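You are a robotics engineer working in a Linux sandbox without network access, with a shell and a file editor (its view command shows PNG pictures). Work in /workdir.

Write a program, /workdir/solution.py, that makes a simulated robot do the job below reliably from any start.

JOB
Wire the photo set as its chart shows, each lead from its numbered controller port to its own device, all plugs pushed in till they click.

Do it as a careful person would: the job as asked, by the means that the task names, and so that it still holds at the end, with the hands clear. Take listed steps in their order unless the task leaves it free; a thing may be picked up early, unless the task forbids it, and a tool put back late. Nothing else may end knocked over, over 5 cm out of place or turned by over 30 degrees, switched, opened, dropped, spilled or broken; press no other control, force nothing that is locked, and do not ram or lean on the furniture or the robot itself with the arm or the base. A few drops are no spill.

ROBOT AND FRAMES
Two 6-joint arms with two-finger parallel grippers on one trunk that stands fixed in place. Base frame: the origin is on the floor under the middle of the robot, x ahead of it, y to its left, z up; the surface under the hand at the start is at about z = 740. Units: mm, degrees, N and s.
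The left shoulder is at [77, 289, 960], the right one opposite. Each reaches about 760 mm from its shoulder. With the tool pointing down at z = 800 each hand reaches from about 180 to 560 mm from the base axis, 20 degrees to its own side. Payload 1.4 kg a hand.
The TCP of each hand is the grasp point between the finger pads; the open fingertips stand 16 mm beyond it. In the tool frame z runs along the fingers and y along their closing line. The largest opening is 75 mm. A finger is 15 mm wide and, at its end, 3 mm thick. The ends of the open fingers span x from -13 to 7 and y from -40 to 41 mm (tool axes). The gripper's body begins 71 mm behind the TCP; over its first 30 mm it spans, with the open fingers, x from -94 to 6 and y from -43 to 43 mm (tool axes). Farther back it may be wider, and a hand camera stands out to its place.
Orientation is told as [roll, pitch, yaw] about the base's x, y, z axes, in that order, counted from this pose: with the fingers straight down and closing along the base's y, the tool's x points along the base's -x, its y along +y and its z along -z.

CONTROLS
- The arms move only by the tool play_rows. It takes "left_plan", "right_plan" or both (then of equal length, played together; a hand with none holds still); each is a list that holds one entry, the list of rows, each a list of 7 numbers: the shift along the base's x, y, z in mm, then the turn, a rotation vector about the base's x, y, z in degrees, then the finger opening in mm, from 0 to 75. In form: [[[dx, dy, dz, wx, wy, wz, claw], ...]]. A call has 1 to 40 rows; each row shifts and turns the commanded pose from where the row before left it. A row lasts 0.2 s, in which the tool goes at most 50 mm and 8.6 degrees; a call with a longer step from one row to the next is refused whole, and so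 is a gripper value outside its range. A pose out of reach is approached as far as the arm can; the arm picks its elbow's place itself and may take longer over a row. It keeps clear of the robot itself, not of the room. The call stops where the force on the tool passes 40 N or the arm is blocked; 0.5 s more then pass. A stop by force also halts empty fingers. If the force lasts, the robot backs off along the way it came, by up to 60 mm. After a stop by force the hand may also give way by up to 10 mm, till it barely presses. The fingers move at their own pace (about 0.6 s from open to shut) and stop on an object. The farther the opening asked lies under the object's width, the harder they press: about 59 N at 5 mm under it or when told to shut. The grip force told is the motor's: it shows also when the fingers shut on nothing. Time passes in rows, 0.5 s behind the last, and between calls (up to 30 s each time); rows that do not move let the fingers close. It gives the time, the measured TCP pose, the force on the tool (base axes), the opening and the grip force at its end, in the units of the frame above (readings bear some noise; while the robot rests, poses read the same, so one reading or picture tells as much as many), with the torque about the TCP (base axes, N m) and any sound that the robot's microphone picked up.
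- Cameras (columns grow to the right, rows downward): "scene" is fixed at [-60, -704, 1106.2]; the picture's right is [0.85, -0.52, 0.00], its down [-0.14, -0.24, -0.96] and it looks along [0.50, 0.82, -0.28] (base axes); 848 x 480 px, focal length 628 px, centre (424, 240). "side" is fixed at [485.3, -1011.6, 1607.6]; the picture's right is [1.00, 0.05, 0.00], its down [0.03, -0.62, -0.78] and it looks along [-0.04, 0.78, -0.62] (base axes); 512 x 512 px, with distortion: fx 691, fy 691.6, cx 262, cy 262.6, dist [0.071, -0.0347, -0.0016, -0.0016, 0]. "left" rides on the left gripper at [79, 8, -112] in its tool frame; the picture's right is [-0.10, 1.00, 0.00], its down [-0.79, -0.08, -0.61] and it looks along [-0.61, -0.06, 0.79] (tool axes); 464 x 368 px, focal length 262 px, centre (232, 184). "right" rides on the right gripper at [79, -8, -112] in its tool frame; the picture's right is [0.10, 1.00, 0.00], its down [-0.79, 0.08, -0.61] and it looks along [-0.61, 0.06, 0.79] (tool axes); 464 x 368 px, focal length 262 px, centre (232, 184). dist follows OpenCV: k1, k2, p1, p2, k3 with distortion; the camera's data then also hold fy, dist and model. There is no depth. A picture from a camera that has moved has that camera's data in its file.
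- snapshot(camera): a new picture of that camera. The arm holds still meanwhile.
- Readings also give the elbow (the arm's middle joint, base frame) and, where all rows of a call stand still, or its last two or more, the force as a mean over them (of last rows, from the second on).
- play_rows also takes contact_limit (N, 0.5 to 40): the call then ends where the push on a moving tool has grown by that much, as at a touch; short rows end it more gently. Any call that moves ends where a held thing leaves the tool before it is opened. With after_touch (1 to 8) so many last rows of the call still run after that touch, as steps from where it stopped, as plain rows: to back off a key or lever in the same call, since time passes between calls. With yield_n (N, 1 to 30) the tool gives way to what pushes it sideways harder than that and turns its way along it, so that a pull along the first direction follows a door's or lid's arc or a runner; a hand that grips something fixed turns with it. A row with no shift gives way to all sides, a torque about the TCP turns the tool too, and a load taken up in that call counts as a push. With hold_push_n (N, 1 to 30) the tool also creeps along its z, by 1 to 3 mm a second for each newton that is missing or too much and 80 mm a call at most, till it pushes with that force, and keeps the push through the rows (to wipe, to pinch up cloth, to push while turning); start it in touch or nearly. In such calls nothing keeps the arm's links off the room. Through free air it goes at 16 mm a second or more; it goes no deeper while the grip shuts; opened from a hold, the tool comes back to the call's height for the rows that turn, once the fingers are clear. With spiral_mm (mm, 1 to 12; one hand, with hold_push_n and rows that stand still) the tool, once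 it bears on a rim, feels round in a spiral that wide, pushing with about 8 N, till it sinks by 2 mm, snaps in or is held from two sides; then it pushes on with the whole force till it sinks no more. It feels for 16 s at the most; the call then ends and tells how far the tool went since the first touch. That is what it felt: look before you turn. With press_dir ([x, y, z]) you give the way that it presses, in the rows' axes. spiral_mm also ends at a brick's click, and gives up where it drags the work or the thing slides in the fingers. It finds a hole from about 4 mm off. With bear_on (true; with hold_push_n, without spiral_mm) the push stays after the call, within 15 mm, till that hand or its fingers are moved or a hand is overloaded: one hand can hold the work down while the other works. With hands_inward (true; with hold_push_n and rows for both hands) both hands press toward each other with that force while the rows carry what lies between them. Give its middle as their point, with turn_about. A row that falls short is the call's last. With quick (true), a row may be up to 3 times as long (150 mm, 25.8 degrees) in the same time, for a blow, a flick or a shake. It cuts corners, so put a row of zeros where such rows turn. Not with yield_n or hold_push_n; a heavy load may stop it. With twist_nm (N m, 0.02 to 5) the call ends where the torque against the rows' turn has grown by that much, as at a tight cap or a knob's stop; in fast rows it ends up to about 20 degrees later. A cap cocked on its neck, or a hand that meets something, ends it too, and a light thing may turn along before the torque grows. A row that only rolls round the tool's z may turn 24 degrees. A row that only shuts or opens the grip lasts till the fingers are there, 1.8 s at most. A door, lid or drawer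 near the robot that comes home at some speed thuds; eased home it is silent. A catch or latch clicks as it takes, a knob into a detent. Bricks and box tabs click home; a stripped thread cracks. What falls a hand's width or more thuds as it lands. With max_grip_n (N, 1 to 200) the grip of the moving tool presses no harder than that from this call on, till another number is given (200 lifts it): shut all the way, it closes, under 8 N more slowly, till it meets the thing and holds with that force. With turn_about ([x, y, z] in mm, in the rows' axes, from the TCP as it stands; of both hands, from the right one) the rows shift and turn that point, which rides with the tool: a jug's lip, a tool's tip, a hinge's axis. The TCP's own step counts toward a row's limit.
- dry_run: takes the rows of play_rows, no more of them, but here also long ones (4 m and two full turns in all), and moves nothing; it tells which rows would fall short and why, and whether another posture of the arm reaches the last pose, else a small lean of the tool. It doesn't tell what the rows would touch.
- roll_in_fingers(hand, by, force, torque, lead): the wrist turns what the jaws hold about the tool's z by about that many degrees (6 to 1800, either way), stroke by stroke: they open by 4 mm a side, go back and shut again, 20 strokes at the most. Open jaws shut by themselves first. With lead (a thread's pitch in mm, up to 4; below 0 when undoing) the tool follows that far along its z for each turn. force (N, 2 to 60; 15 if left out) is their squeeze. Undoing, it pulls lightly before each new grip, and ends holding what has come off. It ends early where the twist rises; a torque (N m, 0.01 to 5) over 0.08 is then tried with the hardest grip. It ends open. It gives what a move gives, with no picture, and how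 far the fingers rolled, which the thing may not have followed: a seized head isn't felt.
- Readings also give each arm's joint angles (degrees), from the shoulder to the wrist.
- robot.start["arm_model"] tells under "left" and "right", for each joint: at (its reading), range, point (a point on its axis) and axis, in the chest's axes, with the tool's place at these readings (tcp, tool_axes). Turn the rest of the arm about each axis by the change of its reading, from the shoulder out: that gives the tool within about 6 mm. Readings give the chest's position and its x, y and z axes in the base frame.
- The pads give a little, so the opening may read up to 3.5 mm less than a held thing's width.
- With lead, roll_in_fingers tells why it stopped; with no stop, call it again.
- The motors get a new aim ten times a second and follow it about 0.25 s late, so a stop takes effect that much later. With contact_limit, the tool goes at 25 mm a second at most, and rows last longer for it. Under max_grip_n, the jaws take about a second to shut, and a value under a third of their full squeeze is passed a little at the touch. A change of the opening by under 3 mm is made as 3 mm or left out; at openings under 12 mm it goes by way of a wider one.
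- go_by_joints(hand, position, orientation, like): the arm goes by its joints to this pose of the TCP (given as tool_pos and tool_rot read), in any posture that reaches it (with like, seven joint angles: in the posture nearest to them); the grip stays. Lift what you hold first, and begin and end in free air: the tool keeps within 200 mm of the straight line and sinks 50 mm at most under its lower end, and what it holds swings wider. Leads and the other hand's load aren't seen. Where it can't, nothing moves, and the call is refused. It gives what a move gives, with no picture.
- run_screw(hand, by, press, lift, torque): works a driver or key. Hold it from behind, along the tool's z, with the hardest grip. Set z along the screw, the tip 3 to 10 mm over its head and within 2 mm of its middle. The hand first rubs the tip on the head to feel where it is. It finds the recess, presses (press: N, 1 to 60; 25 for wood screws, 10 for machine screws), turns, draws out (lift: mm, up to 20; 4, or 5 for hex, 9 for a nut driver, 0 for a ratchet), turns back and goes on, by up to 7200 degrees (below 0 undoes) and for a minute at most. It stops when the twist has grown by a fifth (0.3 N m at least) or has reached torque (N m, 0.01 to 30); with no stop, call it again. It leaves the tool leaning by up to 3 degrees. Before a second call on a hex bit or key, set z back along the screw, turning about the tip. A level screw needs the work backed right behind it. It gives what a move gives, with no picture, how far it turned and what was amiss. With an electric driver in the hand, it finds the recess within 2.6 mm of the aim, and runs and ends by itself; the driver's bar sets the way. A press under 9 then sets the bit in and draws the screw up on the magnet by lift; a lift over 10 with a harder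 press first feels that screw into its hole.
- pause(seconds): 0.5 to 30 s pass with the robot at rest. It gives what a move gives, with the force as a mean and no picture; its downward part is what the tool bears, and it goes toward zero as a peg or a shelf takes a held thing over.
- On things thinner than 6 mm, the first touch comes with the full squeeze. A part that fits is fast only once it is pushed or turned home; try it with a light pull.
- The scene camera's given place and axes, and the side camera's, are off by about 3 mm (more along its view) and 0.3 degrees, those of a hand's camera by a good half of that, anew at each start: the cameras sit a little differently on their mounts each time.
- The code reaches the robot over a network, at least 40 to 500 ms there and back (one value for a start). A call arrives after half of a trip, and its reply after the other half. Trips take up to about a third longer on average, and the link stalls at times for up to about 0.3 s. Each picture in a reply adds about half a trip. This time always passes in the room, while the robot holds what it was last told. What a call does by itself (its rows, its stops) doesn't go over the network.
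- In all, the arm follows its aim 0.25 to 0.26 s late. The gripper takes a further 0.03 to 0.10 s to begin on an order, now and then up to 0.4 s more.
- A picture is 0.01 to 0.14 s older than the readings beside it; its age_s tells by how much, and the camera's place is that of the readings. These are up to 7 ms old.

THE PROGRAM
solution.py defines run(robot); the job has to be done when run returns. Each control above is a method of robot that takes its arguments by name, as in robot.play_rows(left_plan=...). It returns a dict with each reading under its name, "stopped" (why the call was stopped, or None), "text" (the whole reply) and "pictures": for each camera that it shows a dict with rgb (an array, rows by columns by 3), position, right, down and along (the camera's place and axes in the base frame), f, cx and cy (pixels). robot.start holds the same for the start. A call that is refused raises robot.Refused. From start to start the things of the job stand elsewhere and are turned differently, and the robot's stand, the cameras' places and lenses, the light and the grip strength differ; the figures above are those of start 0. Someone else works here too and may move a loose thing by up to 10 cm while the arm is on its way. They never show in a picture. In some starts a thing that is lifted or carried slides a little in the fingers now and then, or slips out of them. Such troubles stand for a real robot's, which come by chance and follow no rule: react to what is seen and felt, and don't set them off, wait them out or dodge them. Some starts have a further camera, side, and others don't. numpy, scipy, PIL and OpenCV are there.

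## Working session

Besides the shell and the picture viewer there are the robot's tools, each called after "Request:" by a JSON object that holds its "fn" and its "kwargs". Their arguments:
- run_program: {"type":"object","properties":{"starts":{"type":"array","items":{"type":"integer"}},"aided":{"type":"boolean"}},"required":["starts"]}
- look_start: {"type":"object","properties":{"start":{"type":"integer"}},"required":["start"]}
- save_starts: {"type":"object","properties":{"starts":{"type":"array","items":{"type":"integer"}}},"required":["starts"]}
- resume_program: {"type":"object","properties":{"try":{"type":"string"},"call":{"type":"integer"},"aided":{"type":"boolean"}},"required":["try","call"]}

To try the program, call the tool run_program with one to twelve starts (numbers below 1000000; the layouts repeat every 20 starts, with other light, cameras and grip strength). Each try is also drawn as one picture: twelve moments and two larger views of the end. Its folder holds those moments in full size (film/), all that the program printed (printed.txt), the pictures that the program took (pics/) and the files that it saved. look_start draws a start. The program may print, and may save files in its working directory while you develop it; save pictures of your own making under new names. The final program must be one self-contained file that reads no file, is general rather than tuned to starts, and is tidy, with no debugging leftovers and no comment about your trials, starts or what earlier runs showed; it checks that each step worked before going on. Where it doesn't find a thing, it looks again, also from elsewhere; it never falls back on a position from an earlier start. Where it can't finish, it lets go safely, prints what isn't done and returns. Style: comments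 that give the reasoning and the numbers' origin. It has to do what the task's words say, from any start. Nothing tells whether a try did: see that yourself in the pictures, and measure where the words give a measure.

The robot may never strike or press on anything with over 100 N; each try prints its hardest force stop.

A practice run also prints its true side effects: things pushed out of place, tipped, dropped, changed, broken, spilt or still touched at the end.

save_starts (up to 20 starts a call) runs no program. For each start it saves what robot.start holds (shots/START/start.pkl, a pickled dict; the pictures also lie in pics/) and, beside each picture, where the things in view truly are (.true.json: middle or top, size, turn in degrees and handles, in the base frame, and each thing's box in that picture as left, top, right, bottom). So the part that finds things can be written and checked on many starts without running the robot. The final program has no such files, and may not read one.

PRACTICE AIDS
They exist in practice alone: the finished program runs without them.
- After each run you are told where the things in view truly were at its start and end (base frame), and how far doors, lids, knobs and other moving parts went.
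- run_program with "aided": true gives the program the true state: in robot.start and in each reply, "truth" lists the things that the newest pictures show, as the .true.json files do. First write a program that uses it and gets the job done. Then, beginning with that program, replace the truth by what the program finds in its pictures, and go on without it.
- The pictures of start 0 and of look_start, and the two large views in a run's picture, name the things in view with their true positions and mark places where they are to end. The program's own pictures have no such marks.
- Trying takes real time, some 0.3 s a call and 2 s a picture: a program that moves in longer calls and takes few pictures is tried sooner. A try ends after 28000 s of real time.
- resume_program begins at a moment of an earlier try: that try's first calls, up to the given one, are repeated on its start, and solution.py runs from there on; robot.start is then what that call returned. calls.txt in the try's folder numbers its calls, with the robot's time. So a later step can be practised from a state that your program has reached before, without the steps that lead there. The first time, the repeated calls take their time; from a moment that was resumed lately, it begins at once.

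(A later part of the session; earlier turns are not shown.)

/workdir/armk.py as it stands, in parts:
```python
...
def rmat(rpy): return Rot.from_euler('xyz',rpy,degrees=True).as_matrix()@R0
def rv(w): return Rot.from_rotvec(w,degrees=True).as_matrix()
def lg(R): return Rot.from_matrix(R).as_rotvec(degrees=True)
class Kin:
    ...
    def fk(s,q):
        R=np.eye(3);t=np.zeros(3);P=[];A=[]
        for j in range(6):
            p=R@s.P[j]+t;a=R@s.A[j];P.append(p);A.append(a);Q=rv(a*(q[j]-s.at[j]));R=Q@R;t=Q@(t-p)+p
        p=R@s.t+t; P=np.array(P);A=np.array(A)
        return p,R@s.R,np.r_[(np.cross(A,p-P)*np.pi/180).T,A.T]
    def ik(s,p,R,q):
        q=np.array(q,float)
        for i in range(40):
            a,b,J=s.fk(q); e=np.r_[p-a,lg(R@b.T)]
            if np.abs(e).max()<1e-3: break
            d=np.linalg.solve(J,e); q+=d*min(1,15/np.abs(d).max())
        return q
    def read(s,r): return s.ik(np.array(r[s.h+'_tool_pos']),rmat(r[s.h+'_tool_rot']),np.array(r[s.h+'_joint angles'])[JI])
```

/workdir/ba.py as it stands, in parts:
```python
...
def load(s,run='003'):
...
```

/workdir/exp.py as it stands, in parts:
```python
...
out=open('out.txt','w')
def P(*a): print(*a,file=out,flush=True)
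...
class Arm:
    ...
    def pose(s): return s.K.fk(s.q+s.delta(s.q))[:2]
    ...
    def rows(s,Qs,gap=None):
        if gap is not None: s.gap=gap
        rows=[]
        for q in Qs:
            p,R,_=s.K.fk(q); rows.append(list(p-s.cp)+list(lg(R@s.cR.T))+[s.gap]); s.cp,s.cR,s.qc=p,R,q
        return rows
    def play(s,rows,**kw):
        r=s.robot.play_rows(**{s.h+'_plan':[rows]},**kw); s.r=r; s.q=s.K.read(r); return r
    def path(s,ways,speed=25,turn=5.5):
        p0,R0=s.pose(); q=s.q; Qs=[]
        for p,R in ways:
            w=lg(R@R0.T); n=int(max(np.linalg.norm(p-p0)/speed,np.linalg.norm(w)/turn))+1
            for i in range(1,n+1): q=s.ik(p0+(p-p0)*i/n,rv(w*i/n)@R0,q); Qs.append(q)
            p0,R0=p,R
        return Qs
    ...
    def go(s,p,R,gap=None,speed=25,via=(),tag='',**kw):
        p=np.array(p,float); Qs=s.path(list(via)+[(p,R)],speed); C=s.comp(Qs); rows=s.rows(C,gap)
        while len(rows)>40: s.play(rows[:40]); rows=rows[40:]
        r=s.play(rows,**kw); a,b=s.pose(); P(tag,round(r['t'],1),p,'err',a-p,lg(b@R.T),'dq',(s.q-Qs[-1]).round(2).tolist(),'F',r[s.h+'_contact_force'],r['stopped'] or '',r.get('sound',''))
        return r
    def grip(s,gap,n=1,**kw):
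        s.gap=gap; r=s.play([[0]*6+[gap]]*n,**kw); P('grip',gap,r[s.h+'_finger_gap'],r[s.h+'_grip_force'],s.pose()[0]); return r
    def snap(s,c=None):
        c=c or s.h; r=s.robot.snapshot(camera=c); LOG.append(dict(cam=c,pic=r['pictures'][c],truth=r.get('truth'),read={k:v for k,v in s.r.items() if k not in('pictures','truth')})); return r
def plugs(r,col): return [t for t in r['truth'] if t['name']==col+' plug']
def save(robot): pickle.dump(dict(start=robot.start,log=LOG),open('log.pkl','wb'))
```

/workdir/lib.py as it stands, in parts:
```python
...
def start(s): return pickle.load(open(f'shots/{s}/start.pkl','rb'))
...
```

```bash
cd /workdir; ls runs/007_start6; cat > an5.py <<'E'
from armk import *
import pickle,re
np.set_printoptions(precision=2,suppress=True,linewidth=200)
st=pickle.load(open('shots/6/start.pkl','rb')); K=Kin(st,'right')
rows=[];q0=None
txt=open('runs/007_start6/out.txt').read().split('\n')
fl=lambda s:np.array([float(x) for x in s.replace(',',' ').split()])
poses=[([526.5,-90,773.6],[0,-50,0]),([526.5,10,773.6],[0,-50,0]),([373.9,-100.6,752.2],[0,-35,60])]
k=0
for l in txt:
    m=re.match(r'(\d+) e \[(.*?)\] dq \[(.*?)\] F \[(.*?)\] \[(.*?)\]',l)
    if m:
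        p,rpy=poses[min(k//9,2)]; k+=1
        if k>27: break
        q=K.ik(np.array(p),rmat(rpy),K.at)+fl(m[3]); J=K.fk(q)[2]
        tau=J[:3].T@fl(m[4])*180/np.pi/1000+J[3:].T@fl(m[5]); rows.append((fl(m[2]),tau)); print(fl(m[2]),tau)
E=np.array([r[0] for r in rows]);T=np.array([r[1] for r in rows])
for j in range(6):
    A=np.c_[np.radians(E[:,j]),np.ones(len(E))]; x=np.linalg.lstsq(A,T[:,j],rcond=None)[0]; print(j,x,(A@x-T[:,j]).std())
E
python an5.py; cat runs/006_start6/solution.py; cat runs/006_start6/out.txt
```

```text
calls.txt
film
film.png
out.txt
pics
printed.txt
solution.py
[-0.9 -0.6 -1.3 -1.6  0.7  0. ] [ 1.37  0.18  0.61  0.3  -0.33  0.1 ]
[-1.7 -1.3 -2.6 -3.3  1.6  0. ] [ 1.59  2.63  3.6   1.74 -0.36  0.02]
[-2.4 -1.9 -3.2 -6.2  2.7 -0. ] [ 2.6   3.58  4.9   2.41 -0.64  0.03]
[-2.9 -2.6 -4.3 -8.5  4.3  0.1] [ 3.74  4.02  6.07  3.   -0.92  0.09]
[ -3.6  -3.2  -5.2 -11.    5.6  -0. ] [ 4.69  5.29  7.21  3.57 -1.25  0.09]
[-2.7 -2.5 -3.7 -9.6  4.9 -0. ] [ 3.92  3.74  5.38  2.66 -1.05  0.07]
[-2.  -1.8 -2.3 -8.3  4.  -0.1] [ 3.23  2.11  2.46  1.26 -1.02  0.08]
[-1.1 -1.1 -1.1 -6.5  3.2 -0.1] [ 2.39  0.06 -0.15 -0.   -0.87  0.07]
[-0.4 -0.5  0.1 -4.7  2.2 -0.1] [ 1.05 -0.69 -0.95 -0.38 -0.44  0.02]
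[-1.3 -0.4 -1.2 -1.3  1.1 -0. ] [ 1.26  0.81  1.58  0.83 -0.18  0.05]
[-2.4 -1.  -2.2 -2.8  2.3 -0.1] [ 2.66  1.95  2.62  1.32 -0.54  0.08]
[-3.5 -1.6 -2.8 -5.1  4.2 -0.1] [ 3.85  3.09  4.44  2.35 -0.79 -0.05]
[-4.5 -2.1 -3.4 -7.3  6.  -0.3] [ 4.86  4.03  5.81  3.12 -1.02 -0.03]
[-5.5 -2.7 -4.1 -9.3  7.9 -0.3] [ 6.47  4.63  6.51  3.51 -1.49  0.03]
[-4.3 -2.1 -2.9 -8.3  6.7 -0.4] [ 5.31  3.59  4.92  2.63 -1.26  0.05]
[-3.  -1.6 -1.6 -7.2  5.7 -0.4] [ 3.92  2.18  3.31  1.79 -1.01  0.06]
[-1.8 -1.  -0.6 -5.7  4.4 -0.3] [ 2.56  0.41  0.85  0.56 -0.8   0.02]
[-0.6 -0.4  0.4 -4.4  3.3 -0.3] [ 1.57 -0.7  -0.81 -0.33 -0.56  0.06]
[ 0.1  1.6  0.9  0.9  0.6 -0. ] [-0.16 -2.95 -1.53 -0.49 -0.09  0.09]
[ 0.   3.1  1.8  2.   1.2 -0. ] [-0.17 -4.8  -2.76 -0.98 -0.26  0.01]
[-0.2  4.6  2.2  3.8  1.6 -0.2] [-0.27 -6.94 -3.19 -1.05 -0.45  0.02]
[ 0.   5.7  2.8  5.5  2.7 -0.1] [-0.29 -8.54 -3.92 -1.39 -0.58  0.03]
[0.2 7.  3.3 6.3 3.5 0. ] [-0.16 -9.75 -4.5  -1.63 -0.77  0.05]
[ 0.1  5.9  2.6  5.6  2.9 -0. ] [-0.36 -8.6  -3.98 -1.42 -0.58 -0.  ]
[ 0.1  4.6  1.6  5.   2.2 -0.2] [-0.37 -6.63 -2.56 -0.82 -0.38  0.02]
[ 0.2  3.1  0.7  3.9  1.8 -0. ] [-0.01 -4.4  -0.76 -0.09 -0.42  0.09]
[ 0.2  1.7 -0.2  2.9  1.2 -0.2] [ 0.19 -1.6   0.5   0.36 -0.34  0.08]
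0 [-67.73   0.13] 0.4389988125175944
1 [-84.81  -0.01] 0.7090474267682839
2 [-84.41  -0.11] 0.5941178854093915
3 [-14.79   0.13] 0.8295264856392489
4 [-10.27  -0.09] 0.0957432267238753
5 [3.93 0.05] 0.03587491387333651
import sys; sys.path.insert(0,'/workdir')
from exp import *
def run(robot):
    ba=pickle.load(open('/workdir/ba6.pkl','rb'))
    L=Arm(robot,'left',ba['K']['left']); A=Arm(robot,'right',ba['K']['right'])
    L.go([280,330,980],rmat([0,0,0]))
    t=plugs(robot.start,'green')[0]; yaw=t['yaw']+90; d=np.array([np.cos(np.radians(yaw)),np.sin(np.radians(yaw)),0])
    G=np.array([-2,0,13.8]); R=rmat([0,-30,yaw]); g=np.array(t['centre'])+d*(-1-3); g[2]=745.75
    A.go(g-R@G+[0,0,50],R,30); A.snap()
    A.go(g-R@G+[0,0,15],R,speed=8); A.snap()
    A.go(g-R@G+[0,0,-2],R,speed=4); A.snap()
    A.grip(0); r=A.snap(); P(plugs(r,'green')); P(A.r['text'])
    p,R1=A.pose(); Gt=R1.T@(g-p); dt=R1.T@d; P('in hand',Gt,dt*100)
    A.go(p+[0,0,40],R1,speed=10); r=A.snap(); P(plugs(r,'green'))
    R=rmat([0,-30,0]); S=np.array([541.5,-70,768.]); tip=np.array([Gt[0],0,Gt[2]])+R.T@[29,0,0]
    A.go(S-R@tip-[40,0,-20],R); r=A.snap(); P(plugs(r,'green'))
    A.go(S-R@tip-[25,0,0],R,speed=6); r=A.snap(); P(plugs(r,'green')); A.snap('scene')
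    A.go(S-R@tip-[4,0,0],R,speed=5); r=A.snap(); P(plugs(r,'green')); A.snap('scene')
    r=A.play([[0]*6+[0]]*10,hold_push_n=20,spiral_mm=5,press_dir=[1,0,0]); P(r['text']); P(r.keys()); p,R1=A.pose(); P('tip',p+R1@tip-S)
    r=A.snap(); P(plugs(r,'green')); A.snap('scene')
    save(robot)
 2.6 [280. 330. 980.] err [-0.   2.3 -1.6] [0.4 0.3 1.2] dq [-0.44, 0.31, 0.1, -0.16, 0.38, 0.73] F [0.4, -0.8, 2.1]  
 6.4 [425.6 -27.4 806.7] err [-0.2 -3.4 -0.9] [-0.4  0.3 -1.3] dq [-0.21, -0.17, 0.41, -0.11, 0.57, 1.01] F [-8.2, -3.8, -0.1]  
 8.2 [425.6 -27.4 771.7] err [-0.7  1.3  1.1] [ 0.2 -0.4  0.3] dq [0.21, -0.34, 0.44, -0.49, 0.05, -0.07] F [1.4, 0.0, 4.3]  
 10.0 [425.6 -27.4 754.7] err [ 0.7 -0.5  1.9] [-0.1  0.  -0. ] dq [-0.08, -0.19, -0.22, 0.48, 0.04, -0.06] F [-6.6, -2.8, 3.9]  
grip 0 10.9 55.2 [429.3 -25.2 758. ]
[{'name': 'green plug', 'centre': [431.0, -12.0, 747.0], 'size': [12.0, 11.0, 50.0], 'yaw': -11.0, 'tilt': 91, 'foot_top_z': [741.0, 753.0]}, {'name': 'green plug', 'centre': [469.0, -23.0, 746.0], 'size': [12.0, 11.0, 50.0], 'yaw': -11.0, 'tilt': 90, 'foot_top_z': [740.0, 751.0]}]
t: 11.1
left_tool_pos: [283.5, 336.9, 975.4]
left_tool_rot: [1.0, 0.9, -3.1]
left_contact_force: [0.2, -1.0, 2.0]
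left_mean force: [-0.18, -1.06, 2.46]
left_moment: [-0.1, 0.07, 0.06]
left_finger_gap: 75.0
left_grip_force: 0.0
left_joint angles: [-6.7, 0.2, 0.0, 105.6, 74.9, 91.1, -9.8]
left_elbow: [81.0, 301.9, 1223.9]
right_tool_pos: [429.5, -22.4, 759.4]
right_tool_rot: [-1.4, -31.4, 80.6]
right_contact_force: [-1.0, -0.5, 3.1]
right_mean force: [-2.63, -1.28, 2.98]
right_moment: [-0.04, 0.11, 0.01]
right_finger_gap: 10.9
right_grip_force: 55.2
right_joint angles: [32.7, 43.3, 0.0, 99.9, 13.6, 68.3, -43.0]
right_elbow: [229.0, -191.1, 1151.9]
right joints allow a turn about the tool's z of: [170.0, -70.0]
chest position: [-0.1, -0.1, 960.1]
chest axes: [[1.0, 0.0, 0.0], [0.0, 1.0, 0.0], [0.0, 0.0, 1.0]]
in hand [ 1.3  3.4 13.4] [-85.9   0.2  51.3]
 12.9 [429.3 -25.2 798. ] err [-1.4 -0.6 -4.4] [-0.2  0.2  0.2] dq [0.03, 0.44, 0.31, -0.43, -0.04, -0.19] F [-0.8, -0.3, -4.7]  
[{'name': 'green plug', 'centre': [429.0, -14.0, 781.0], 'size': [12.0, 11.0, 50.0], 'yaw': -11.0, 'tilt': 90, 'foot_top_z': [775.0, 787.0]}, {'name': 'green plug', 'centre': [469.0, -23.0, 746.0], 'size': [12.0, 11.0, 50.0], 'yaw': -11.0, 'tilt': 90, 'foot_top_z': [740.0, 751.0]}]
 16.8 [466.9 -70.  800.3] err [ 1.9 -1.5  0.1] [-0.2 -0.3  0.2] dq [-0.19, 0.0, 0.1, -0.42, 0.16, -0.48] F [-7.5, -4.9, 1.1]  
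[{'name': 'green plug', 'centre': [481.0, -71.0, 790.0], 'size': [12.0, 11.0, 50.0], 'yaw': -90.0, 'tilt': 91, 'foot_top_z': [784.0, 796.0]}, {'name': 'green plug', 'centre': [469.0, -23.0, 746.0], 'size': [12.0, 11.0, 50.0], 'yaw': -11.0, 'tilt': 90, 'foot_top_z': [740.0, 751.0]}]
 18.6 [481.9 -70.  780.3] err [-0.5 -0.8  1.1] [-0.1 -0.1  0.2] dq [-0.01, -0.34, 0.38, -0.16, 0.05, -0.27] F [-8.8, -3.8, 1.7]  
[{'name': 'green plug', 'centre': [494.0, -70.0, 771.0], 'size': [12.0, 11.0, 50.0], 'yaw': -90.0, 'tilt': 91, 'foot_top_z': [765.0, 777.0]}, {'name': 'green plug', 'centre': [469.0, -23.0, 746.0], 'size': [12.0, 11.0, 50.0], 'yaw': -11.0, 'tilt': 90, 'foot_top_z': [740.0, 751.0]}]
 20.5 [502.9 -70.  780.3] err [-0.4 -1.6  1.6] [-0.2 -0.3  0.3] dq [-0.06, -0.52, 0.67, -0.42, 0.14, -0.44] F [-9.9, -5.1, 1.8]  
[{'name': 'green plug', 'centre': [515.0, -70.0, 772.0], 'size': [12.0, 11.0, 50.0], 'yaw': -90.0, 'tilt': 91, 'foot_top_z': [765.0, 778.0]}, {'name': 'green plug', 'centre': [469.0, -23.0, 746.0], 'size': [12.0, 11.0, 50.0], 'yaw': -11.0, 'tilt': 90, 'foot_top_z': [740.0, 751.0]}]
t: 39.4
left_tool_pos: [282.7, 337.5, 974.1]
left_tool_rot: [1.0, 1.2, -3.0]
left_contact_force: [-1.2, -2.0, 1.1]
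left_mean force: [-0.62, -1.04, 1.66]
left_moment: [-0.09, 0.07, 0.06]
left_finger_gap: 75.0
left_grip_force: 0.0
left_joint angles: [-6.8, 0.3, 0.0, 105.9, 74.9, 91.1, -9.8]
left_elbow: [81.1, 303.0, 1223.9]
right_tool_pos: [514.7, -70.8, 785.3]
right_tool_rot: [-3.9, -21.0, 4.8]
right_contact_force: [-12.9, -1.9, 6.0]
right_mean force: [-19.42, -4.9, 7.9]
right_moment: [0.05, -0.06, -0.12]
right_finger_gap: 10.9
right_grip_force: 55.1
right_joint angles: [28.8, 55.0, 0.0, 68.4, 38.8, 101.9, 22.8]
right_elbow: [267.1, -186.0, 1111.0]
right joints allow a turn about the tool's z of: [90.0, -140.0]
the right tool went since the first touch: [4.8, 0.0, 1.2]
chest position: [-0.4, -0.1, 960.1]
chest axes: [[1.0, 0.0, 0.0004], [0.0, 1.0, 0.0], [-0.0004, 0.0, 1.0]]
dict_keys(['stopped', 'text', 't', 'left_tool_pos', 'left_tool_rot', 'left_contact_force', 'left_mean force', 'left_moment', 'left_finger_gap', 'left_grip_force', 'left_joint angles', 'left_elbow', 'right_tool_pos', 'right_tool_rot', 'right_contact_force', 'right_mean force', 'right_moment', 'right_finger_gap', 'right_grip_force', 'right_joint angles', 'right_elbow', "right joints allow a turn about the tool's z of", 'the right tool went since the first touch', 'chest position', 'chest axes', 'truth', 'pictures'])
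tip [ 4.9 -3.4 -2.1]
[{'name': 'green plug', 'centre': [522.0, -71.0, 772.0], 'size': [12.0, 11.0, 50.0], 'yaw': -87.0, 'tilt': 86, 'foot_top_z': [764.0, 779.0]}, {'name': 'green plug', 'centre': [469.0, -23.0, 746.0], 'size': [12.0, 11.0, 50.0], 'yaw': -11.0, 'tilt': 90, 'foot_top_z': [740.0, 751.0]}]
```

```bash
cd /workdir; python - <<'E'
import re
s=open('exp.py').read()
s=s.replace("""            p,R,_=s.K.fk(q); rows.append(list(p-s.cp)+list(lg(R@s.cR.T))+[s.gap]); s.cp,s.cR,s.qc=p,R,q""","""            p,R,_=s.K.fk(q); d=np.r_[p-s.cp,lg(R@s.cR.T)]; n=int(max(np.linalg.norm(d[:3])/48,np.linalg.norm(d[3:])/8.3))+1
            rows+=[list(d/n)+[s.gap]]*n; s.cp,s.cR,s.qc=p,R,q""")
open('exp.py','w').write(s)
E
cat > solution.py <<'E'
import sys; sys.path.insert(0,'/workdir')
from exp import *
def run(robot):
    ba=pickle.load(open('/workdir/ba6.pkl','rb'))
    L=Arm(robot,'left',ba['K']['left']); A=Arm(robot,'right',ba['K']['right'])
    L.go([280,330,980],rmat([0,0,0]))
    t=plugs(robot.start,'green')[0]; yaw=t['yaw']+90; d=np.array([np.cos(np.radians(yaw)),np.sin(np.radians(yaw)),0])
    G=np.array([-2,0,13.8]); R=rmat([0,-35,yaw]); g=np.array(t['centre'])+d*(-1); g[2]=745.75
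    A.go(g-R@G+[0,0,50],R,30)
    A.go(g-R@G+[0,0,15],R,speed=8)
    A.go(g-R@G+[0,0,-2],R,speed=4)
    A.grip(0); p,R1=A.pose()
    A.go(p+[0,0,40],R1,speed=10)
    R=rmat([0,-35,0]); S=np.array([541.5,-70,768.]); tips=[]
    def meas():
        r=A.snap(); p,R1=A.pose(); t=min(plugs(r,'green'),key=lambda t:np.linalg.norm(t['centre']-p)); a=np.radians(t['yaw']+90); c=np.array(t['centre']); c[2]=(c[2]+sum(t['foot_top_z']))/3
        e=np.radians(t['tilt']-90); d=np.array([np.cos(a)*np.cos(e),np.sin(a)*np.cos(e),np.sin(e)]); P(t,R1.T@(c-p)); return R1.T@(c+25*d-p)
    for k in range(4):
        A.go(S-[70-k*7.3,0,-20+k*2.3],R); tips.append(meas())
    tip=np.mean(tips,0); P('tip',tips)
    rng=np.random.default_rng(0); rec=[]
    def T(): p,R1=A.pose(); return p+R1@tip-S
    ex=np.array([1.,0,0]); ilc=np.zeros(6)
    for k in range(30):
        o=np.r_[0,rng.uniform(-4,4,2)] if k>5 else np.zeros(3)
        A.go(S+o-R@tip-ex*22,R,speed=12)
        A.go(S+o-R@tip-ex*3,R,speed=5); a=T()
        A.go(S+o-R@tip+ex*12,R,speed=5); b=T()
        P('PECK',o[1:],a,b,A.r['right_contact_force'],[k for k in A.r if 'sound' in k])
        if k%10==5: meas()
        p,R1=A.pose(); A.go(p-ex*(b[0]+8),R1,speed=6)
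    meas(); save(robot)
E
```

```text
(no output)
```

Request:
{"fn": "run_program", "kwargs": {"starts": [6], "aided": true}}

```text
start 6: the program ran to its end; ended at 170 s after 138 calls; force stops 0; side effects: photo green a is still touched; picture: runs/008_start6/film.png
truly, at the start (base frame, mm): yellow lead middle [423.0, 210.0, 743.0]; yellow plug middle [423.0, 114.0, 746.0], turned -167.0 degrees; yellow plug middle [464.0, 124.0, 746.0], turned -167.0 degrees; red lead middle [326.0, 140.0, 742.0]; red plug middle [318.0, -5.0, 746.0], turned -175.0 degrees; red plug middle [360.0, -1.0, 746.0], turned -175.0 degrees; blue lead middle [402.0, -349.0, 742.0]; blue plug middle [331.0, -222.0, 746.0], turned 21.0 degrees; blue plug middle [370.0, -207.0, 746.0], turned 21.0 degrees; green lead middle [421.0, -142.0, 742.0]; green plug middle [428.0, -15.0, 746.0], turned -11.0 degrees; green plug middle [469.0, -23.0, 746.0], turned -11.0 degrees; white lead middle [503.0, -282.0, 742.0]; white plug middle [442.0, -209.0, 746.0], turned 34.0 degrees; white plug middle [477.0, -185.0, 746.0], turned 34.0 degrees
truly, at the end (base frame, mm): yellow lead middle [423.0, 210.0, 743.0]; yellow plug middle [423.0, 114.0, 746.0], turned -167.0 degrees; yellow plug middle [464.0, 124.0, 746.0], turned -167.0 degrees; red lead middle [326.0, 140.0, 742.0]; red plug middle [318.0, -5.0, 746.0], turned -175.0 degrees; red plug middle [360.0, -1.0, 746.0], turned -175.0 degrees; blue lead middle [402.0, -349.0, 742.0]; blue plug middle [331.0, -222.0, 746.0], turned 21.0 degrees; blue plug middle [370.0, -207.0, 746.0], turned 21.0 degrees; green lead middle [430.0, -134.0, 746.0]; green plug middle [511.0, -73.0, 766.0], turned -89.0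 degrees; green plug middle [470.0, -20.0, 746.0], turned -2.0 degrees; white lead middle [503.0, -282.0, 742.0]; white plug middle [442.0, -209.0, 746.0], turned 34.0 degrees; white plug middle [477.0, -185.0, 746.0], turned 34.0 degrees; wiring chart middle [815.0, -85.0, 873.0], turned -90.0 degrees
```

```bash
cd /workdir; grep -E "PECK|name|tip" runs/008_start6/out.txt
```

```text
{'name': 'green plug', 'centre': [482.0, -71.0, 778.0], 'size': [12.0, 11.0, 50.0], 'yaw': -90.0, 'tilt': 91, 'foot_top_z': [772.0, 784.0]} [-1.3 -2.2 14.7]
{'name': 'green plug', 'centre': [487.0, -70.0, 776.0], 'size': [12.0, 11.0, 50.0], 'yaw': -91.0, 'tilt': 91, 'foot_top_z': [769.0, 782.0]} [-1.4  0.9 13.9]
{'name': 'green plug', 'centre': [494.0, -71.0, 773.0], 'size': [12.0, 11.0, 50.0], 'yaw': -90.0, 'tilt': 90, 'foot_top_z': [767.0, 779.0]} [-1.1  1.2 13.8]
{'name': 'green plug', 'centre': [502.0, -70.0, 771.0], 'size': [12.0, 11.0, 50.0], 'yaw': -90.0, 'tilt': 90, 'foot_top_z': [765.0, 777.0]} [-1.2  1.2 13.8]
tip [array([-22. ,  -2.6,  28.7]), array([-22.1,   0.8,  28. ]), array([-21.6,   1.3,  28.2]), array([-21.7,   1.2,  28.1])]
PECK [0. 0.] [-1.7 -0.6  1.7] [ 2.8 -1.7  1.3] [-12.7, -5.4, 5.6] []
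PECK [0. 0.] [-1.7 -0.1  1.9] [ 0.5 -1.5  0.6] [-14.6, -5.6, 5.1] []
PECK [0. 0.] [-2.8 -0.4  1.4] [ 3.  -1.8  1.2] [-12.5, -4.4, 3.9] []
PECK [0. 0.] [-1.6 -1.8  2.3] [ 2.7 -1.8  1.1] [-11.8, -4.8, 4.3] []
PECK [0. 0.] [-2.6 -0.1  1.5] [ 2.6 -1.8  1.1] [-10.8, -5.3, 5.0] []
PECK [0. 0.] [-2.6 -0.1  1.6] [ 2.4 -1.8  1.2] [-12.6, -5.2, 3.8] []
{'name': 'green plug', 'centre': [518.0, -71.0, 770.0], 'size': [12.0, 11.0, 50.0], 'yaw': -89.0, 'tilt': 89, 'foot_top_z': [764.0, 776.0]} [-0.8  1.3 13.2]
PECK [ 1.1 -1.8] [-3.1  0.4 -0.1] [ 0.2 -1.2 -0.2] [-13.7, -4.7, 6.0] []
PECK [-3.7 -3.9] [-3.1 -3.5 -1.2] [-0.6 -4.2 -9.3] [-11.5, -4.5, 2.1] []
PECK [2.5 3.3] [-1.9  1.6  5.2] [-0.6  1.9 -2. ] [-10.6, -3.5, 2.9] []
PECK [0.9 1.8] [-2.7  1.3  4.6] [-0.6  0.4 -3.1] [-10.8, -5.0, 2.6] []
PECK [0.3 3.5] [-2.1 -0.2  5.4] [ 2.2 -1.7  1.4] [-11.4, -5.7, 3.3] []
PECK [ 2.5 -4. ] [-2.2  0.9 -1.1] [-0.6  1.4 -9. ] [-11.6, -5.9, 3.1] []
PECK [ 2.9 -3.7] [-4.1  3.6 -3.1] [-0.5  3.6 -9. ] [-12.3, -4.1, 1.5] []
PECK [ 1.8 -2.6] [-2.8  2.1 -1.2] [-0.7  1.9 -8.1] [-11.4, -4.7, 3.4] []
PECK [2.9 0.3] [-3.7  1.5  3. ] [-0.6  2.3 -5.4] [-11.5, -4.7, 2.4] []
PECK [-1.6 -0.6] [-2.5 -2.1  1.7] [ 2.7 -2.   1. ] [-12.8, -5.3, 4.1] []
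{'name': 'green plug', 'centre': [518.0, -71.0, 770.0], 'size': [12.0, 11.0, 50.0], 'yaw': -89.0, 'tilt': 89, 'foot_top_z': [764.0, 776.0]} [-0.5  1.5 12.9]
PECK [-3.8 -3. ] [-3.4 -3.9 -1.3] [-0.6 -4.7 -8.1] [-10.6, -5.8, 1.3] []
PECK [1.4 1.2] [-3.9  2.1  3.7] [-0.5  1.1 -4. ] [-11.5, -5.1, 2.5] []
PECK [ 0.9 -0.9] [-3.4  0.2  0.7] [-0.5  0.7 -6.5] [-11.9, -5.6, 2.3] []
PECK [4.  3.8] [-3.5  3.6  5.4] [-0.6  3.5 -1.1] [-11.4, -5.1, 1.9] []
PECK [1.5 1.2] [-4.4 -0.3  1.9] [ 0.7 -1.4  0.3] [-12.7, -6.2, 4.6] []
PECK [ 1.5 -0.9] [-3.1  2.2  1. ] [-0.6  1.8 -6.5] [-11.3, -4.9, 2.9] []
PECK [-2.9  1.8] [-3.9 -2.3  3.1] [ 2.2 -2.1  1.1] [-11.8, -4.9, 4.1] []
PECK [ 0.2 -1.5] [-4.   0.  -0.3] [ 0.4 -1.3  0.1] [-12.8, -4.7, 5.3] []
PECK [-0.1  3.1] [-2.7 -0.4  4.8] [ 0.8 -1.6  0.5] [-12.2, -4.4, 3.5] []
PECK [ 3.5 -1.1] [-3.   2.7  0.5] [-0.6  2.4 -5.9] [-11.9, -5.1, 3.0] []
{'name': 'green plug', 'centre': [515.0, -67.0, 763.0], 'size': [12.0, 11.0, 50.0], 'yaw': -89.0, 'tilt': 89, 'foot_top_z': [757.0, 769.0]} [-0.6  1.3 13.4]
PECK [ 0.6 -1.4] [-3.7  1.7  0.7] [-0.6  0.9 -6.6] [-12.5, -4.7, 2.7] []
PECK [ 0.8 -1.3] [-2.8  1.4  0.4] [-0.6  1.  -6.9] [-11.0, -5.0, 1.6] []
PECK [-0.9  3.1] [-3.   0.2  6.2] [ 2.1 -2.   0.8] [-10.8, -3.7, 3.3] []
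PECK [-2.2  1. ] [-3.7 -2.8  2.4] [ 2.7 -2.   1. ] [-12.4, -6.6, 4.8] []
{'name': 'green plug', 'centre': [511.0, -73.0, 766.0], 'size': [12.0, 11.0, 50.0], 'yaw': -89.0, 'tilt': 90, 'foot_top_z': [760.0, 772.0]} [-0.4 -1.6 15. ]
```

```bash
cd /workdir; cat > an6.py <<'E'
from armk import *
import pickle,sys
np.set_printoptions(precision=2,suppress=True,linewidth=200)
D=pickle.load(open('runs/008_start6/log.pkl','rb'))
for e in D['log']:
    r=e['read']; R=rmat(r['right_tool_rot']); p=np.array(r['right_tool_pos']); c=e['pic']
    print(R.T@(np.array(c['position'])-p), R.T@np.array(c['along']), c.get('age_s'), r['right_joint angles'])
print(c.keys()); print(c['position'],c['right'],r['right_tool_pos'])
E
python an6.py; head -20 runs/008_start6/out.txt; cat runs/008_start6/calls.txt | head -20
```

```text
[  80.57   -7.37 -113.52] [-0.61  0.05  0.79] 0.033 [33.4, 37.9, 0.0, 103.4, 7.2, 107.8, 26.5]
[  79.05   -8.35 -113.29] [-0.61  0.06  0.79] 0.026 [33.0, 39.2, 0.0, 101.9, 7.9, 108.4, 27.7]
[  79.56   -8.37 -113.65] [-0.61  0.06  0.79] 0.02 [32.2, 40.5, 0.0, 100.2, 8.3, 107.7, 26.5]
[  79.79   -8.42 -113.61] [-0.61  0.06  0.79] 0.013 [31.7, 41.9, 0.0, 98.2, 8.5, 107.3, 25.8]
[  79.18   -8.09 -113.81] [-0.61  0.06  0.79] 0.043 [30.6, 45.4, 0.0, 91.2, 13.2, 106.6, 23.8]
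[  79.32   -8.18 -113.41] [-0.61  0.06  0.79] 0.044 [30.4, 45.4, 0.0, 91.2, 13.2, 106.1, 23.9]
[  79.73   -8.34 -113.5 ] [-0.61  0.06  0.79] 0.035 [30.9, 46.3, 0.0, 91.1, 13.0, 106.0, 24.3]
[  79.74   -7.96 -113.44] [-0.61  0.06  0.79] 0.018 [30.9, 44.1, 0.0, 94.5, 10.6, 106.3, 24.6]
dict_keys(['position', 'right', 'down', 'along', 'f', 'cx', 'cy', 'age_s', 'rgb'])
[372.7 -80.3 828.4] [-0.11  0.99 -0.06] [502.3, -68.8, 779.8]
 2.6 [280. 330. 980.] err [ 0.5  2.3 -1.8] [0.5 0.5 1.2] dq [-0.35, 0.59, -0.09, -0.06, 0.51, 0.82] F [-0.1, -0.8, 1.9]  
 6.5 [426.  -25.4 805.9] err [ 0.6 -2.9 -0.9] [-0.8  0.4 -1.4] dq [-0.07, 0.08, -0.17, 0.41, 0.98, 1.06] F [-7.7, -3.6, 2.0]  
 8.1 [426.  -25.4 770.9] err [0.7 0.2 1.2] [-0.3 -0.3  0.1] dq [0.12, -0.08, -0.27, 0.37, 0.36, -0.2] F [0.4, 1.1, 4.1]  
 9.7 [426.  -25.4 753.9] err [1.1 1.4 2.6] [ 0.1 -0.3 -0.1] dq [0.12, -0.25, -0.19, 0.1, 0.14, 0.21] F [1.2, -0.2, 3.8]  
grip 0 10.9 55.4 [427.7 -23.  756.8]
 12.3 [427.7 -23.  796.8] err [-0.3 -0.7 -3.4] [-0.3  0.3  0.1] dq [-0.01, 0.57, -0.27, 0.21, 0.09, -0.16] F [-0.6, 0.0, -4.3]  
 15.9 [471.5 -70.  788. ] err [0.9 1.1 1.2] [-0.  -0.2  0.8] dq [0.02, -0.11, -0.01, -0.33, -0.27, -0.82] F [-8.1, -6.3, 2.4]  
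{'name': 'green plug', 'centre': [482.0, -71.0, 778.0], 'size': [12.0, 11.0, 50.0], 'yaw': -90.0, 'tilt': 91, 'foot_top_z': [772.0, 784.0]} [-1.3 -2.2 14.7]
 16.9 [478.8 -70.  785.7] err [-1.  -0.7  0.5] [-0.1 -0.2 -0.8] dq [0.15, -0.25, 0.38, -0.08, 0.62, 0.74] F [-7.9, -5.3, 2.0]  
{'name': 'green plug', 'centre': [487.0, -70.0, 776.0], 'size': [12.0, 11.0, 50.0], 'yaw': -91.0, 'tilt': 91, 'foot_top_z': [769.0, 782.0]} [-1.4  0.9 13.9]
 17.9 [486.1 -70.  783.4] err [-0.9 -2.1  0.3] [-0.2  0.1 -0.3] dq [-0.08, -0.25, 0.32, 0.14, 0.23, 0.11] F [-8.4, -4.2, 1.3]  
{'name': 'green plug', 'centre': [494.0, -71.0, 773.0], 'size': [12.0, 11.0, 50.0], 'yaw': -90.0, 'tilt': 90, 'foot_top_z': [767.0, 779.0]} [-1.1  1.2 13.8]
 18.8 [493.4 -70.  781.1] err [-0.3 -1.1  0.5] [-0.1 -0.  -0. ] dq [-0.06, -0.18, 0.19, 0.01, 0.09, -0.09] F [-8.0, -5.2, 2.3]  
{'name': 'green plug', 'centre': [502.0, -70.0, 771.0], 'size': [12.0, 11.0, 50.0], 'yaw': -90.0, 'tilt': 90, 'foot_top_z': [765.0, 777.0]} [-1.2  1.2 13.8]
tip [array([-22. ,  -2.6,  28.7]), array([-22.1,   0.8,  28. ]), array([-21.6,   1.3,  28.2]), array([-21.7,   1.2,  28.1])]
 19.8 [485.4 -70.2 778.6] err [-2.5 -2.  -4.2] [-0.5  0.6 -0.1] dq [0.02, 0.41, 0.14, 0.23, 0.22, 0.04] F [7.0, 3.8, -3.2]  
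 21.4 [504.4 -70.2 778.6] err [ 1.3 -0.6  1.9] [-0.3  0.2  0.1] dq [-0.12, 0.06, -0.73, 0.89, -0.0, -0.32] F [-9.0, -4.7, 1.2]  
 22.6 [519.4 -70.2 778.6] err [-9.  -1.9  2.2] [-1.2  1.5  0.7] dq [0.39, -0.9, 0.41, 2.26, 0.11, -0.47] F [-12.7, -5.4, 5.6]  
PECK [0. 0.] [-1.7 -0.6  1.7] [ 2.8 -1.7  1.3] [-12.7, -5.4, 5.6] []
 23.7 [499.7 -72.  780.8] err [ 6.2  2.4 -0.3] [ 0.6 -1.  -0.2] dq [-0.12, 0.63, -0.65, -1.12, 0.03, 0.08] F [9.0, 4.3, -2.5]  
1 2.6 s play_rows
2 6.5 s play_rows
3 8.1 s play_rows
4 9.7 s play_rows
5 10.7 s play_rows
6 12.3 s play_rows
7 15.9 s play_rows
8 16.0 s snapshot
9 16.9 s play_rows
10 17.0 s snapshot
11 17.9 s play_rows
12 18.0 s snapshot
13 18.8 s play_rows
14 18.9 s snapshot
15 19.8 s play_rows
16 21.4 s play_rows
17 22.6 s play_rows
18 23.7 s play_rows
19 24.7 s play_rows
20 26.3 s play_rows
```

```bash
cd /workdir; cat > solution.py <<'E'
import sys; sys.path.insert(0,'/workdir')
from exp import *
def run(robot):
    ba=pickle.load(open('/workdir/ba6.pkl','rb'))
    L=Arm(robot,'left',ba['K']['left']); A=Arm(robot,'right',ba['K']['right'])
    L.go([280,330,980],rmat([0,0,0]))
    kp=np.array([80,80,80,15,10,10.]); ex=np.array([1.,0,0])
    for col,idx,S,hl,roll in[('green',1,[541.5,-70,768.],25,0),('green',0,[541.5,-70+40-161,768.],25,0),('blue',1,[541.5,-30,768],23,0),('blue',0,[541.5,-30-357.5,768],23,35)]:
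        S=np.array(S)
        t=plugs(robot.start,col)[idx]
        A.go(np.array(t['centre'])+[0,0,120],rmat([0,-20,60]),30)
        t=min(plugs(A.snap(),col),key=lambda u:np.linalg.norm(np.subtract(u['centre'],t['centre'])))
        yaw=t['yaw']+90; d=np.array([np.cos(np.radians(yaw)),np.sin(np.radians(yaw)),0])
        G=np.array([-2,0,13.8]); R=rmat([0,-35,yaw]); g=np.array(t['centre'])+d*(24-hl); g[2]=745.75
        A.go(g-R@G+[0,0,50],R,30)
        A.go(g-R@G+[0,0,15],R,speed=8)
        A.go(g-R@G+[0,0,-2],R,speed=4)
        A.grip(0); p,R1=A.pose()
        A.go(p+[0,0,50],R1,speed=10)
        R=rv([roll,0,0])@rmat([0,-35,0]); tips=[]
        def meas():
            r=A.snap(); p,R1=A.pose(); t=min(plugs(r,col),key=lambda t:np.linalg.norm(t['centre']-p)); a=np.radians(t['yaw']+90); c=np.array(t['centre']); c[2]=(c[2]+sum(t['foot_top_z']))/3
            e=np.radians(t['tilt']-90); d=np.array([np.cos(a)*np.cos(e),np.sin(a)*np.cos(e),np.sin(e)]); P(t,R1.T@(c-p)); return R1.T@(c+hl*d-p)
        for k in range(3):
            A.go(S-[80-k*9.3,0,-20+k*2.3],R); tips.append(meas())
        tip=np.mean(tips[1:],0); P('tip',tips)
        def T(): p,R1=A.pose(); return p+R1@tip-S
        for oy in(-1,1.5,-3.5,4,-6):
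            o=np.array([0,oy,2.5])
            A.go(S+o-R@tip-ex*22,R,speed=12)
            A.go(S+o-R@tip-ex*3,R,speed=5); a=T()
            A.go(S+o-R@tip+ex*14,R,speed=5); b=T()
            P('PECK',o[1:],a,b,A.r['right_contact_force'])
            if b[0]>1.3: break
            p,R1=A.pose(); A.go(p-ex*(b[0]+8),R1,speed=6)
        else: P('no hole'); continue
        I=np.zeros(6); Fp=3
        for F in (6,9,12,15,18,21,24,27,30,33):
            p,R1=A.pose(); q0=A.ik(p+R1@tip-R@tip,R); J=A.K.fk(q0)[2]; Jv=(J[:3]+np.cross(J[3:].T,R@tip).T*np.pi/180)*180/np.pi/1000
            I+=0.7*(q0-A.q); c0=A.qc; c1=q0+np.degrees(Jv.T@ex*F/kp)+I
            r=A.play(A.rows([c0+(c1-c0)*k/3 for k in(1,2,3)])); p,R1=A.pose()
            P('PUSH',F,'T',T(),'rot',lg(R1@R.T),'e',A.qc-A.q,'I',I,'F',r['right_contact_force'],r['stopped'] or '',[(k,r[k]) for k in r if not k.startswith(('left','right','chest')) and k not in('stopped','text','t','truth','pictures')])
            if 'click' in r['text']: P(r['text']); break
        meas(); A.snap('scene')
        A.play(A.rows([A.qc+(A.q-A.qc)*k/4 for k in(1,2,3,4)])); P('relaxed',T()); meas()
        A.grip(22); meas(); p,R1=A.pose(); A.go(p-R1[:,2]*30,R1,speed=10); meas(); A.go(p+[-60,0,80],R1)
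    save(robot)
E
```

```text
(no output)
```

Request:
{"fn": "run_program", "kwargs": {"starts": [6], "aided": true}}

```text
start 6: the program ran to its end; ended at 282 s after 149 calls; force stops 3, the hardest at 46 N; side effects: none; picture: runs/009_start6/film.png
truly, at the start (base frame, mm): yellow lead middle [423.0, 210.0, 743.0]; yellow plug middle [423.0, 114.0, 746.0], turned -167.0 degrees; yellow plug middle [464.0, 124.0, 746.0], turned -167.0 degrees; red lead middle [326.0, 140.0, 742.0]; red plug middle [318.0, -5.0, 746.0], turned -175.0 degrees; red plug middle [360.0, -1.0, 746.0], turned -175.0 degrees; blue lead middle [402.0, -349.0, 742.0]; blue plug middle [331.0, -222.0, 746.0], turned 21.0 degrees; blue plug middle [370.0, -207.0, 746.0], turned 21.0 degrees; green lead middle [421.0, -142.0, 742.0]; green plug middle [428.0, -15.0, 746.0], turned -11.0 degrees; green plug middle [469.0, -23.0, 746.0], turned -11.0 degrees; white lead middle [503.0, -282.0, 742.0]; white plug middle [442.0, -209.0, 746.0], turned 34.0 degrees; white plug middle [477.0, -185.0, 746.0], turned 34.0 degrees
truly, at the end (base frame, mm): yellow lead middle [423.0, 210.0, 743.0]; yellow plug middle [423.0, 114.0, 746.0], turned -167.0 degrees; yellow plug middle [464.0, 124.0, 746.0], turned -167.0 degrees; red lead middle [326.0, 140.0, 742.0]; red plug middle [318.0, -5.0, 746.0], turned -175.0 degrees; red plug middle [360.0, -1.0, 746.0], turned -175.0 degrees; blue lead middle [439.0, -196.0, 748.0]; blue plug middle [284.0, -218.0, 746.0], turned 55.0 degrees; blue plug middle [498.0, -29.0, 746.0], turned -61.0 degrees; green lead middle [419.0, -148.0, 751.0]; green plug middle [523.0, -190.0, 770.0], turned -91.0 degrees; green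 plug middle [524.0, -71.0, 770.0], turned -88.0 degrees; white lead middle [503.0, -282.0, 742.0]; white plug middle [442.0, -209.0, 746.0], turned 34.0 degrees; white plug middle [477.0, -185.0, 746.0], turned 34.0 degrees; chalk pack middle [435.0, -605.0, 749.0], turned 7.0 degrees
```

```bash
cd /workdir; grep -vE " err " runs/009_start6/out.txt | grep -vE "^(left|right|chest)" | sed "s/'size': \[[^]]*\], //; s/'name'://"
```

```text
grip 0 10.9 55.0 [469.7 -31.8 757.3]
{ 'green plug', 'centre': [471.0, -71.0, 777.0], 'yaw': -90.0, 'tilt': 91, 'foot_top_z': [771.0, 783.0]} [-0.4 -1.7 14.9]
{ 'green plug', 'centre': [479.0, -71.0, 775.0], 'yaw': -90.0, 'tilt': 91, 'foot_top_z': [769.0, 781.0]} [ 0.4 -0.3 14.2]
{ 'green plug', 'centre': [488.0, -70.0, 774.0], 'yaw': -90.0, 'tilt': 91, 'foot_top_z': [767.0, 780.0]} [ 0.4  0.6 13.6]
tip [array([-21. ,  -1.8,  29. ]), array([-20.3,  -0.4,  28.2]), array([-20.3,   0.5,  27.6])]
PECK [-1.   2.5] [-2.6 -1.3  3.2] [ 3.1 -1.8  1.5] [-13.3, -5.7, 5.2]
PUSH 6 T [ 7.6 -2.4  3.3] rot [ 0.4 -1.2 -0.2] e [-0.7 -1.4  0.4 -6.   2.7  0.8] I [ 0.1 -0.8  2.3 -3.   0.3  0.7] F [3.4, 5.1, 1.4]  []
PUSH 9 T [ 8.5 -3.4  3.6] rot [ 0.4 -1.3 -0.5] e [-1.5 -0.9 -2.7 -5.9  3.3  0.3] I [-0.  -0.4  1.  -1.3  0.   0.6] F [-12.9, -2.2, -2.5]  []
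PUSH 12 T [ 9.1 -4.   4.1] rot [ 0.5 -0.9 -0.5] e [-2.1 -1.  -4.3 -7.2  4.4 -0.2] I [-0.2 -0.  -0.2  0.4 -0.4  0.3] F [-16.4, -4.3, -3.8]  []
PUSH 15 T [ 9.8 -4.6  4.6] rot [ 0.2 -0.3 -0.5] e [-2.6 -1.4 -4.9 -9.6  5.5 -0.6] I [-0.2  0.3 -1.2  1.7 -0.6 -0. ] F [-20.8, -3.8, -4.9]  []
PUSH 18 T [11.3 -5.1  4.9] rot [ 0.1  0.  -0.6] e [ -3.1  -2.   -5.  -12.4   6.6  -1. ] I [-0.3  0.3 -1.4  2.  -0.8 -0.4] F [-21.8, -3.7, -6.3]  []
PUSH 21 T [12.9 -5.7  5.8] rot [ 0.3  0.  -0.5] e [ -3.5  -2.2  -5.7 -14.9   7.9  -1.3] I [-0.3  0.3 -1.3  1.9 -1.  -0.9] F [-21.3, -2.1, -5.4]  []
PUSH 24 T [13.7 -6.2  6.2] rot [ 0.1 -0.1 -0.2] e [ -4.1  -2.5  -6.8 -16.9   9.   -1.4] I [-0.3  0.3 -1.3  1.8 -1.  -1.2] F [-27.2, -2.4, -7.7]  []
PUSH 27 T [14.4 -6.8  6.7] rot [ 0.  -0.1 -0.1] e [ -4.6  -2.8  -7.5 -19.2  10.1  -1.5] I [-0.3  0.3 -1.4  1.9 -1.  -1.4] F [-30.5, -4.2, -8.5]  []
PUSH 30 T [15.4 -7.1  7.1] rot [ 0.   0.  -0.1] e [ -5.1  -3.2  -8.  -21.7  11.3  -1.6] I [-0.3  0.3 -1.4  2.  -1.  -1.4] F [-32.1, -3.0, -7.6]  []
PUSH 33 T [16.1 -7.8  7.8] rot [-0.   0.1 -0.2] e [ -5.5  -3.5  -8.6 -24.4  12.4  -1.8] I [-0.3  0.3 -1.4  2.  -1.1 -1.5] F [-35.2, -2.9, -7.9]  []
{ 'green plug', 'centre': [524.0, -71.0, 771.0], 'yaw': -89.0, 'tilt': 88, 'foot_top_z': [764.0, 777.0]} [10.2  6.8 12.9]
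relaxed [ 8.5 -2.3  3.1]
{ 'green plug', 'centre': [525.0, -71.0, 771.0], 'yaw': -89.0, 'tilt': 88, 'foot_top_z': [764.0, 778.0]} [ 0.6  1.7 14.2]
grip 22 22.1 0.0 [519.4 -76.1 783.4]
{ 'green plug', 'centre': [525.0, -71.0, 770.0], 'yaw': -89.0, 'tilt': 89, 'foot_top_z': [764.0, 777.0]} [ 2.5  5.  14. ]
{ 'green plug', 'centre': [524.0, -71.0, 770.0], 'yaw': -88.0, 'tilt': 89, 'foot_top_z': [764.0, 777.0]} [ 0.4  5.9 41.1]
grip 0 10.9 54.3 [426.6 -24.9 756.4]
{ 'green plug', 'centre': [471.0, -190.0, 777.0], 'yaw': -90.0, 'tilt': 90, 'foot_top_z': [771.0, 783.0]} [-4.2  2.  14.4]
{ 'green plug', 'centre': [481.0, -190.0, 775.0], 'yaw': -91.0, 'tilt': 90, 'foot_top_z': [770.0, 781.0]} [-3.7  2.  14.8]
{ 'green plug', 'centre': [491.0, -191.0, 775.0], 'yaw': -90.0, 'tilt': 90, 'foot_top_z': [769.0, 781.0]} [-4.2  1.8 14. ]
tip [array([-24.7,   1.8,  28.7]), array([-24.2,   1.9,  29.1]), array([-24.6,   1.9,  28.4])]
PECK [-1.   2.5] [-3.6 -1.8  2.9] [ 2.5 -0.2  1.4] [-12.9, -1.4, 5.4]
PUSH 6 T [ 4.7 -0.3  3.2] rot [ 0.3 -0.6  0.1] e [-0.1 -1.  -0.2 -6.8  2.1  0.6] I [ 0.2 -0.4  1.6 -2.5  0.5  0.5] F [3.5, 0.9, 0.5]  []
PUSH 9 T [ 5.5 -0.5  4. ] rot [ 0.4 -1.1  0. ] e [-0.4 -1.  -2.8 -7.1  2.8  0.6] I [ 0.2 -0.2  1.  -1.5  0.6  0.5] F [-5.9, 0.3, -1.9]  []
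PUSH 12 T [ 6.2 -0.9  4.5] rot [ 0.4 -1.1 -0.3] e [-0.6 -1.2 -4.7 -7.9  3.4  0.3] I [ 0.3  0.  -0.1  0.1  0.8  0.5] F [-13.5, -2.7, -7.7]  []
PUSH 15 T [ 7.  -1.4  5.1] rot [ 0.3 -0.5 -0.3] e [ -0.9  -1.5  -5.7 -10.2   4.    0.1] I [ 0.3  0.3 -1.1  1.7  0.7  0.3] F [-15.3, -1.0, -6.3]  []
PUSH 18 T [ 7.7 -1.6  5.7] rot [-0.   0.4 -0.4] e [ -1.2  -2.1  -5.8 -13.9   4.5  -0.2] I [ 0.2  0.4 -1.6  2.5  0.6  0.1] F [-17.8, -2.3, -6.3]  []
PUSH 21 T [ 8.6 -1.9  6.2] rot [ 0.   0.2 -0.4] e [ -1.4  -2.5  -6.5 -16.6   5.   -0.4] I [ 0.2  0.3 -1.2  1.9  0.6 -0.2] F [-19.7, -0.1, -7.7]  []
PUSH 24 T [ 9.5 -2.   6.8] rot [-0.1  0.1 -0.4] e [ -1.8  -3.   -7.2 -19.3   5.4  -0.7] I [ 0.2  0.2 -1.   1.6  0.4 -0.5] F [-20.8, -1.5, -9.0]  []
PUSH 27 T [11.3 -2.3  7.5] rot [-0.1 -0.2 -0.4] e [ -2.1  -3.4  -8.  -21.7   5.7  -0.9] I [ 0.1  0.2 -0.9  1.4  0.2 -0.7] F [-22.9, -0.9, -10.2]  []
PUSH 30 T [13.1 -2.8  7.9] rot [-0.2 -0.1 -0.3] e [ -2.4  -3.8  -8.8 -24.2   6.   -1.1] I [-0.   0.2 -1.   1.7 -0.1 -1. ] F [-28.1, -0.6, -8.9]  []
PUSH 33 T [ 8.6 -0.8  4.4] rot [-0.1  1.1  0.3] e [ -3.   -4.2 -10.  -27.5   6.8  -1.2] I [-0.1  0.2 -1.1  1.7 -0.5 -1.2] F [0.0, 0.5, -0.7] stopped in row 3 (right hand): the arm was blocked; the commanded pose is now the measured one [('stops so far', 1), ('stopped in row 3 (right hand)', 'the arm was blocked; the commanded pose is now the measured one')]
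{ 'green plug', 'centre': [523.0, -191.0, 771.0], 'yaw': -89.0, 'tilt': 88, 'foot_top_z': [764.0, 778.0]} [-1.2  2.9 14.9]
relaxed [ 6.4  1.1 -6. ]
{ 'green plug', 'centre': [523.0, -191.0, 769.0], 'yaw': -89.0, 'tilt': 94, 'foot_top_z': [761.0, 776.0]} [-4.9  0.5 11.9]
grip 22 21.9 0.1 [ 514.7 -188.3  777.3]
{ 'green plug', 'centre': [523.0, -190.0, 770.0], 'yaw': -90.0, 'tilt': 91, 'foot_top_z': [763.0, 776.0]} [-4.  -1.3 10.6]
{ 'green plug', 'centre': [523.0, -189.0, 770.0], 'yaw': -92.0, 'tilt': 90, 'foot_top_z': [764.0, 776.0]} [-15.6  -7.1  26.8]
grip 0 10.9 55.4 [ 368.1 -211.2  755.7]
{ 'blue plug', 'centre': [467.0, -24.0, 770.0], 'yaw': -89.0, 'tilt': 90, 'foot_top_z': [763.0, 777.0]} [ 1.5 -2.4 10.7]
{ 'blue plug', 'centre': [475.0, -23.0, 771.0], 'yaw': -90.0, 'tilt': 90, 'foot_top_z': [764.0, 778.0]} [ 2.5  0.5 10.9]
{ 'blue plug', 'centre': [487.0, -25.0, 774.0], 'yaw': -90.0, 'tilt': 91, 'foot_top_z': [767.0, 781.0]} [ 1.8  0.9 10.5]
tip [array([-18.8,  -2.7,  21.4]), array([-17.9,   0.5,  21.6]), array([-18.7,   0.8,  21. ])]
PECK [-1.   2.5] [-5.8  1.5 -9.4] [ -0.8   3.2 -19.5] [8.1, 10.1, -1.7]
PECK [1.5 2.5] [ -8.1   4.8 -20.5] [ -1.7   8.3 -21.2] [8.4, 9.8, -1.4]
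PECK [-3.5  2.5] [ -7.2  -0.8 -20.5] [ -0.6   4.3 -19.5] [8.6, 9.9, -0.6]
PECK [4.  2.5] [ -5.6   6.4 -19.5] [ -1.   11.5 -19.5] [7.3, 10.2, -2.0]
PECK [-6.   2.5] [ -6.8  -3.3 -20.4] [ -1.    1.  -20.1] [7.7, 10.4, -1.1]
no hole
grip 0 0.0 42.1 [ 295.8 -209.7  756.7]
{ 'blue plug', 'centre': [284.0, -218.0, 746.0], 'yaw': 55.0, 'tilt': 90, 'foot_top_z': [740.0, 751.0]} [235.4  83.   16.3]
{ 'blue plug', 'centre': [284.0, -218.0, 746.0], 'yaw': 55.0, 'tilt': 90, 'foot_top_z': [740.0, 751.0]} [242.9  73.6  15.2]
{ 'blue plug', 'centre': [284.0, -218.0, 746.0], 'yaw': 55.0, 'tilt': 90, 'foot_top_z': [740.0, 751.0]} [252.1  71.6  11.3]
tip [array([256.9,  90.6,  13.5]), array([264.7,  80.7,  12.6]), array([273.8,  78.7,   8.5])]
PECK [-1.   2.5] [-231.4  160.1   84.4] [-230.3  167.5   88.2] [-0.7, 0.4, -2.0]
PECK [1.5 2.5] [-242.9  168.8   76.3] [-246.8  171.1   71.2] [8.5, -4.3, -1.9]
PECK [-3.5  2.5] [-227.7  210.9   86.1] [-189.3  236.9  102.9] [0.5, -0.9, -1.7]
PECK [4.  2.5] [-158.8  128.1   83.2] [-157.   131.9   91.1] [-1.9, 0.1, 1.9]
PECK [-6.   2.5] [-158.4  136.3  126.2] [-138.3  147.6  162.5] [8.8, -6.5, -2.6]
no hole
```

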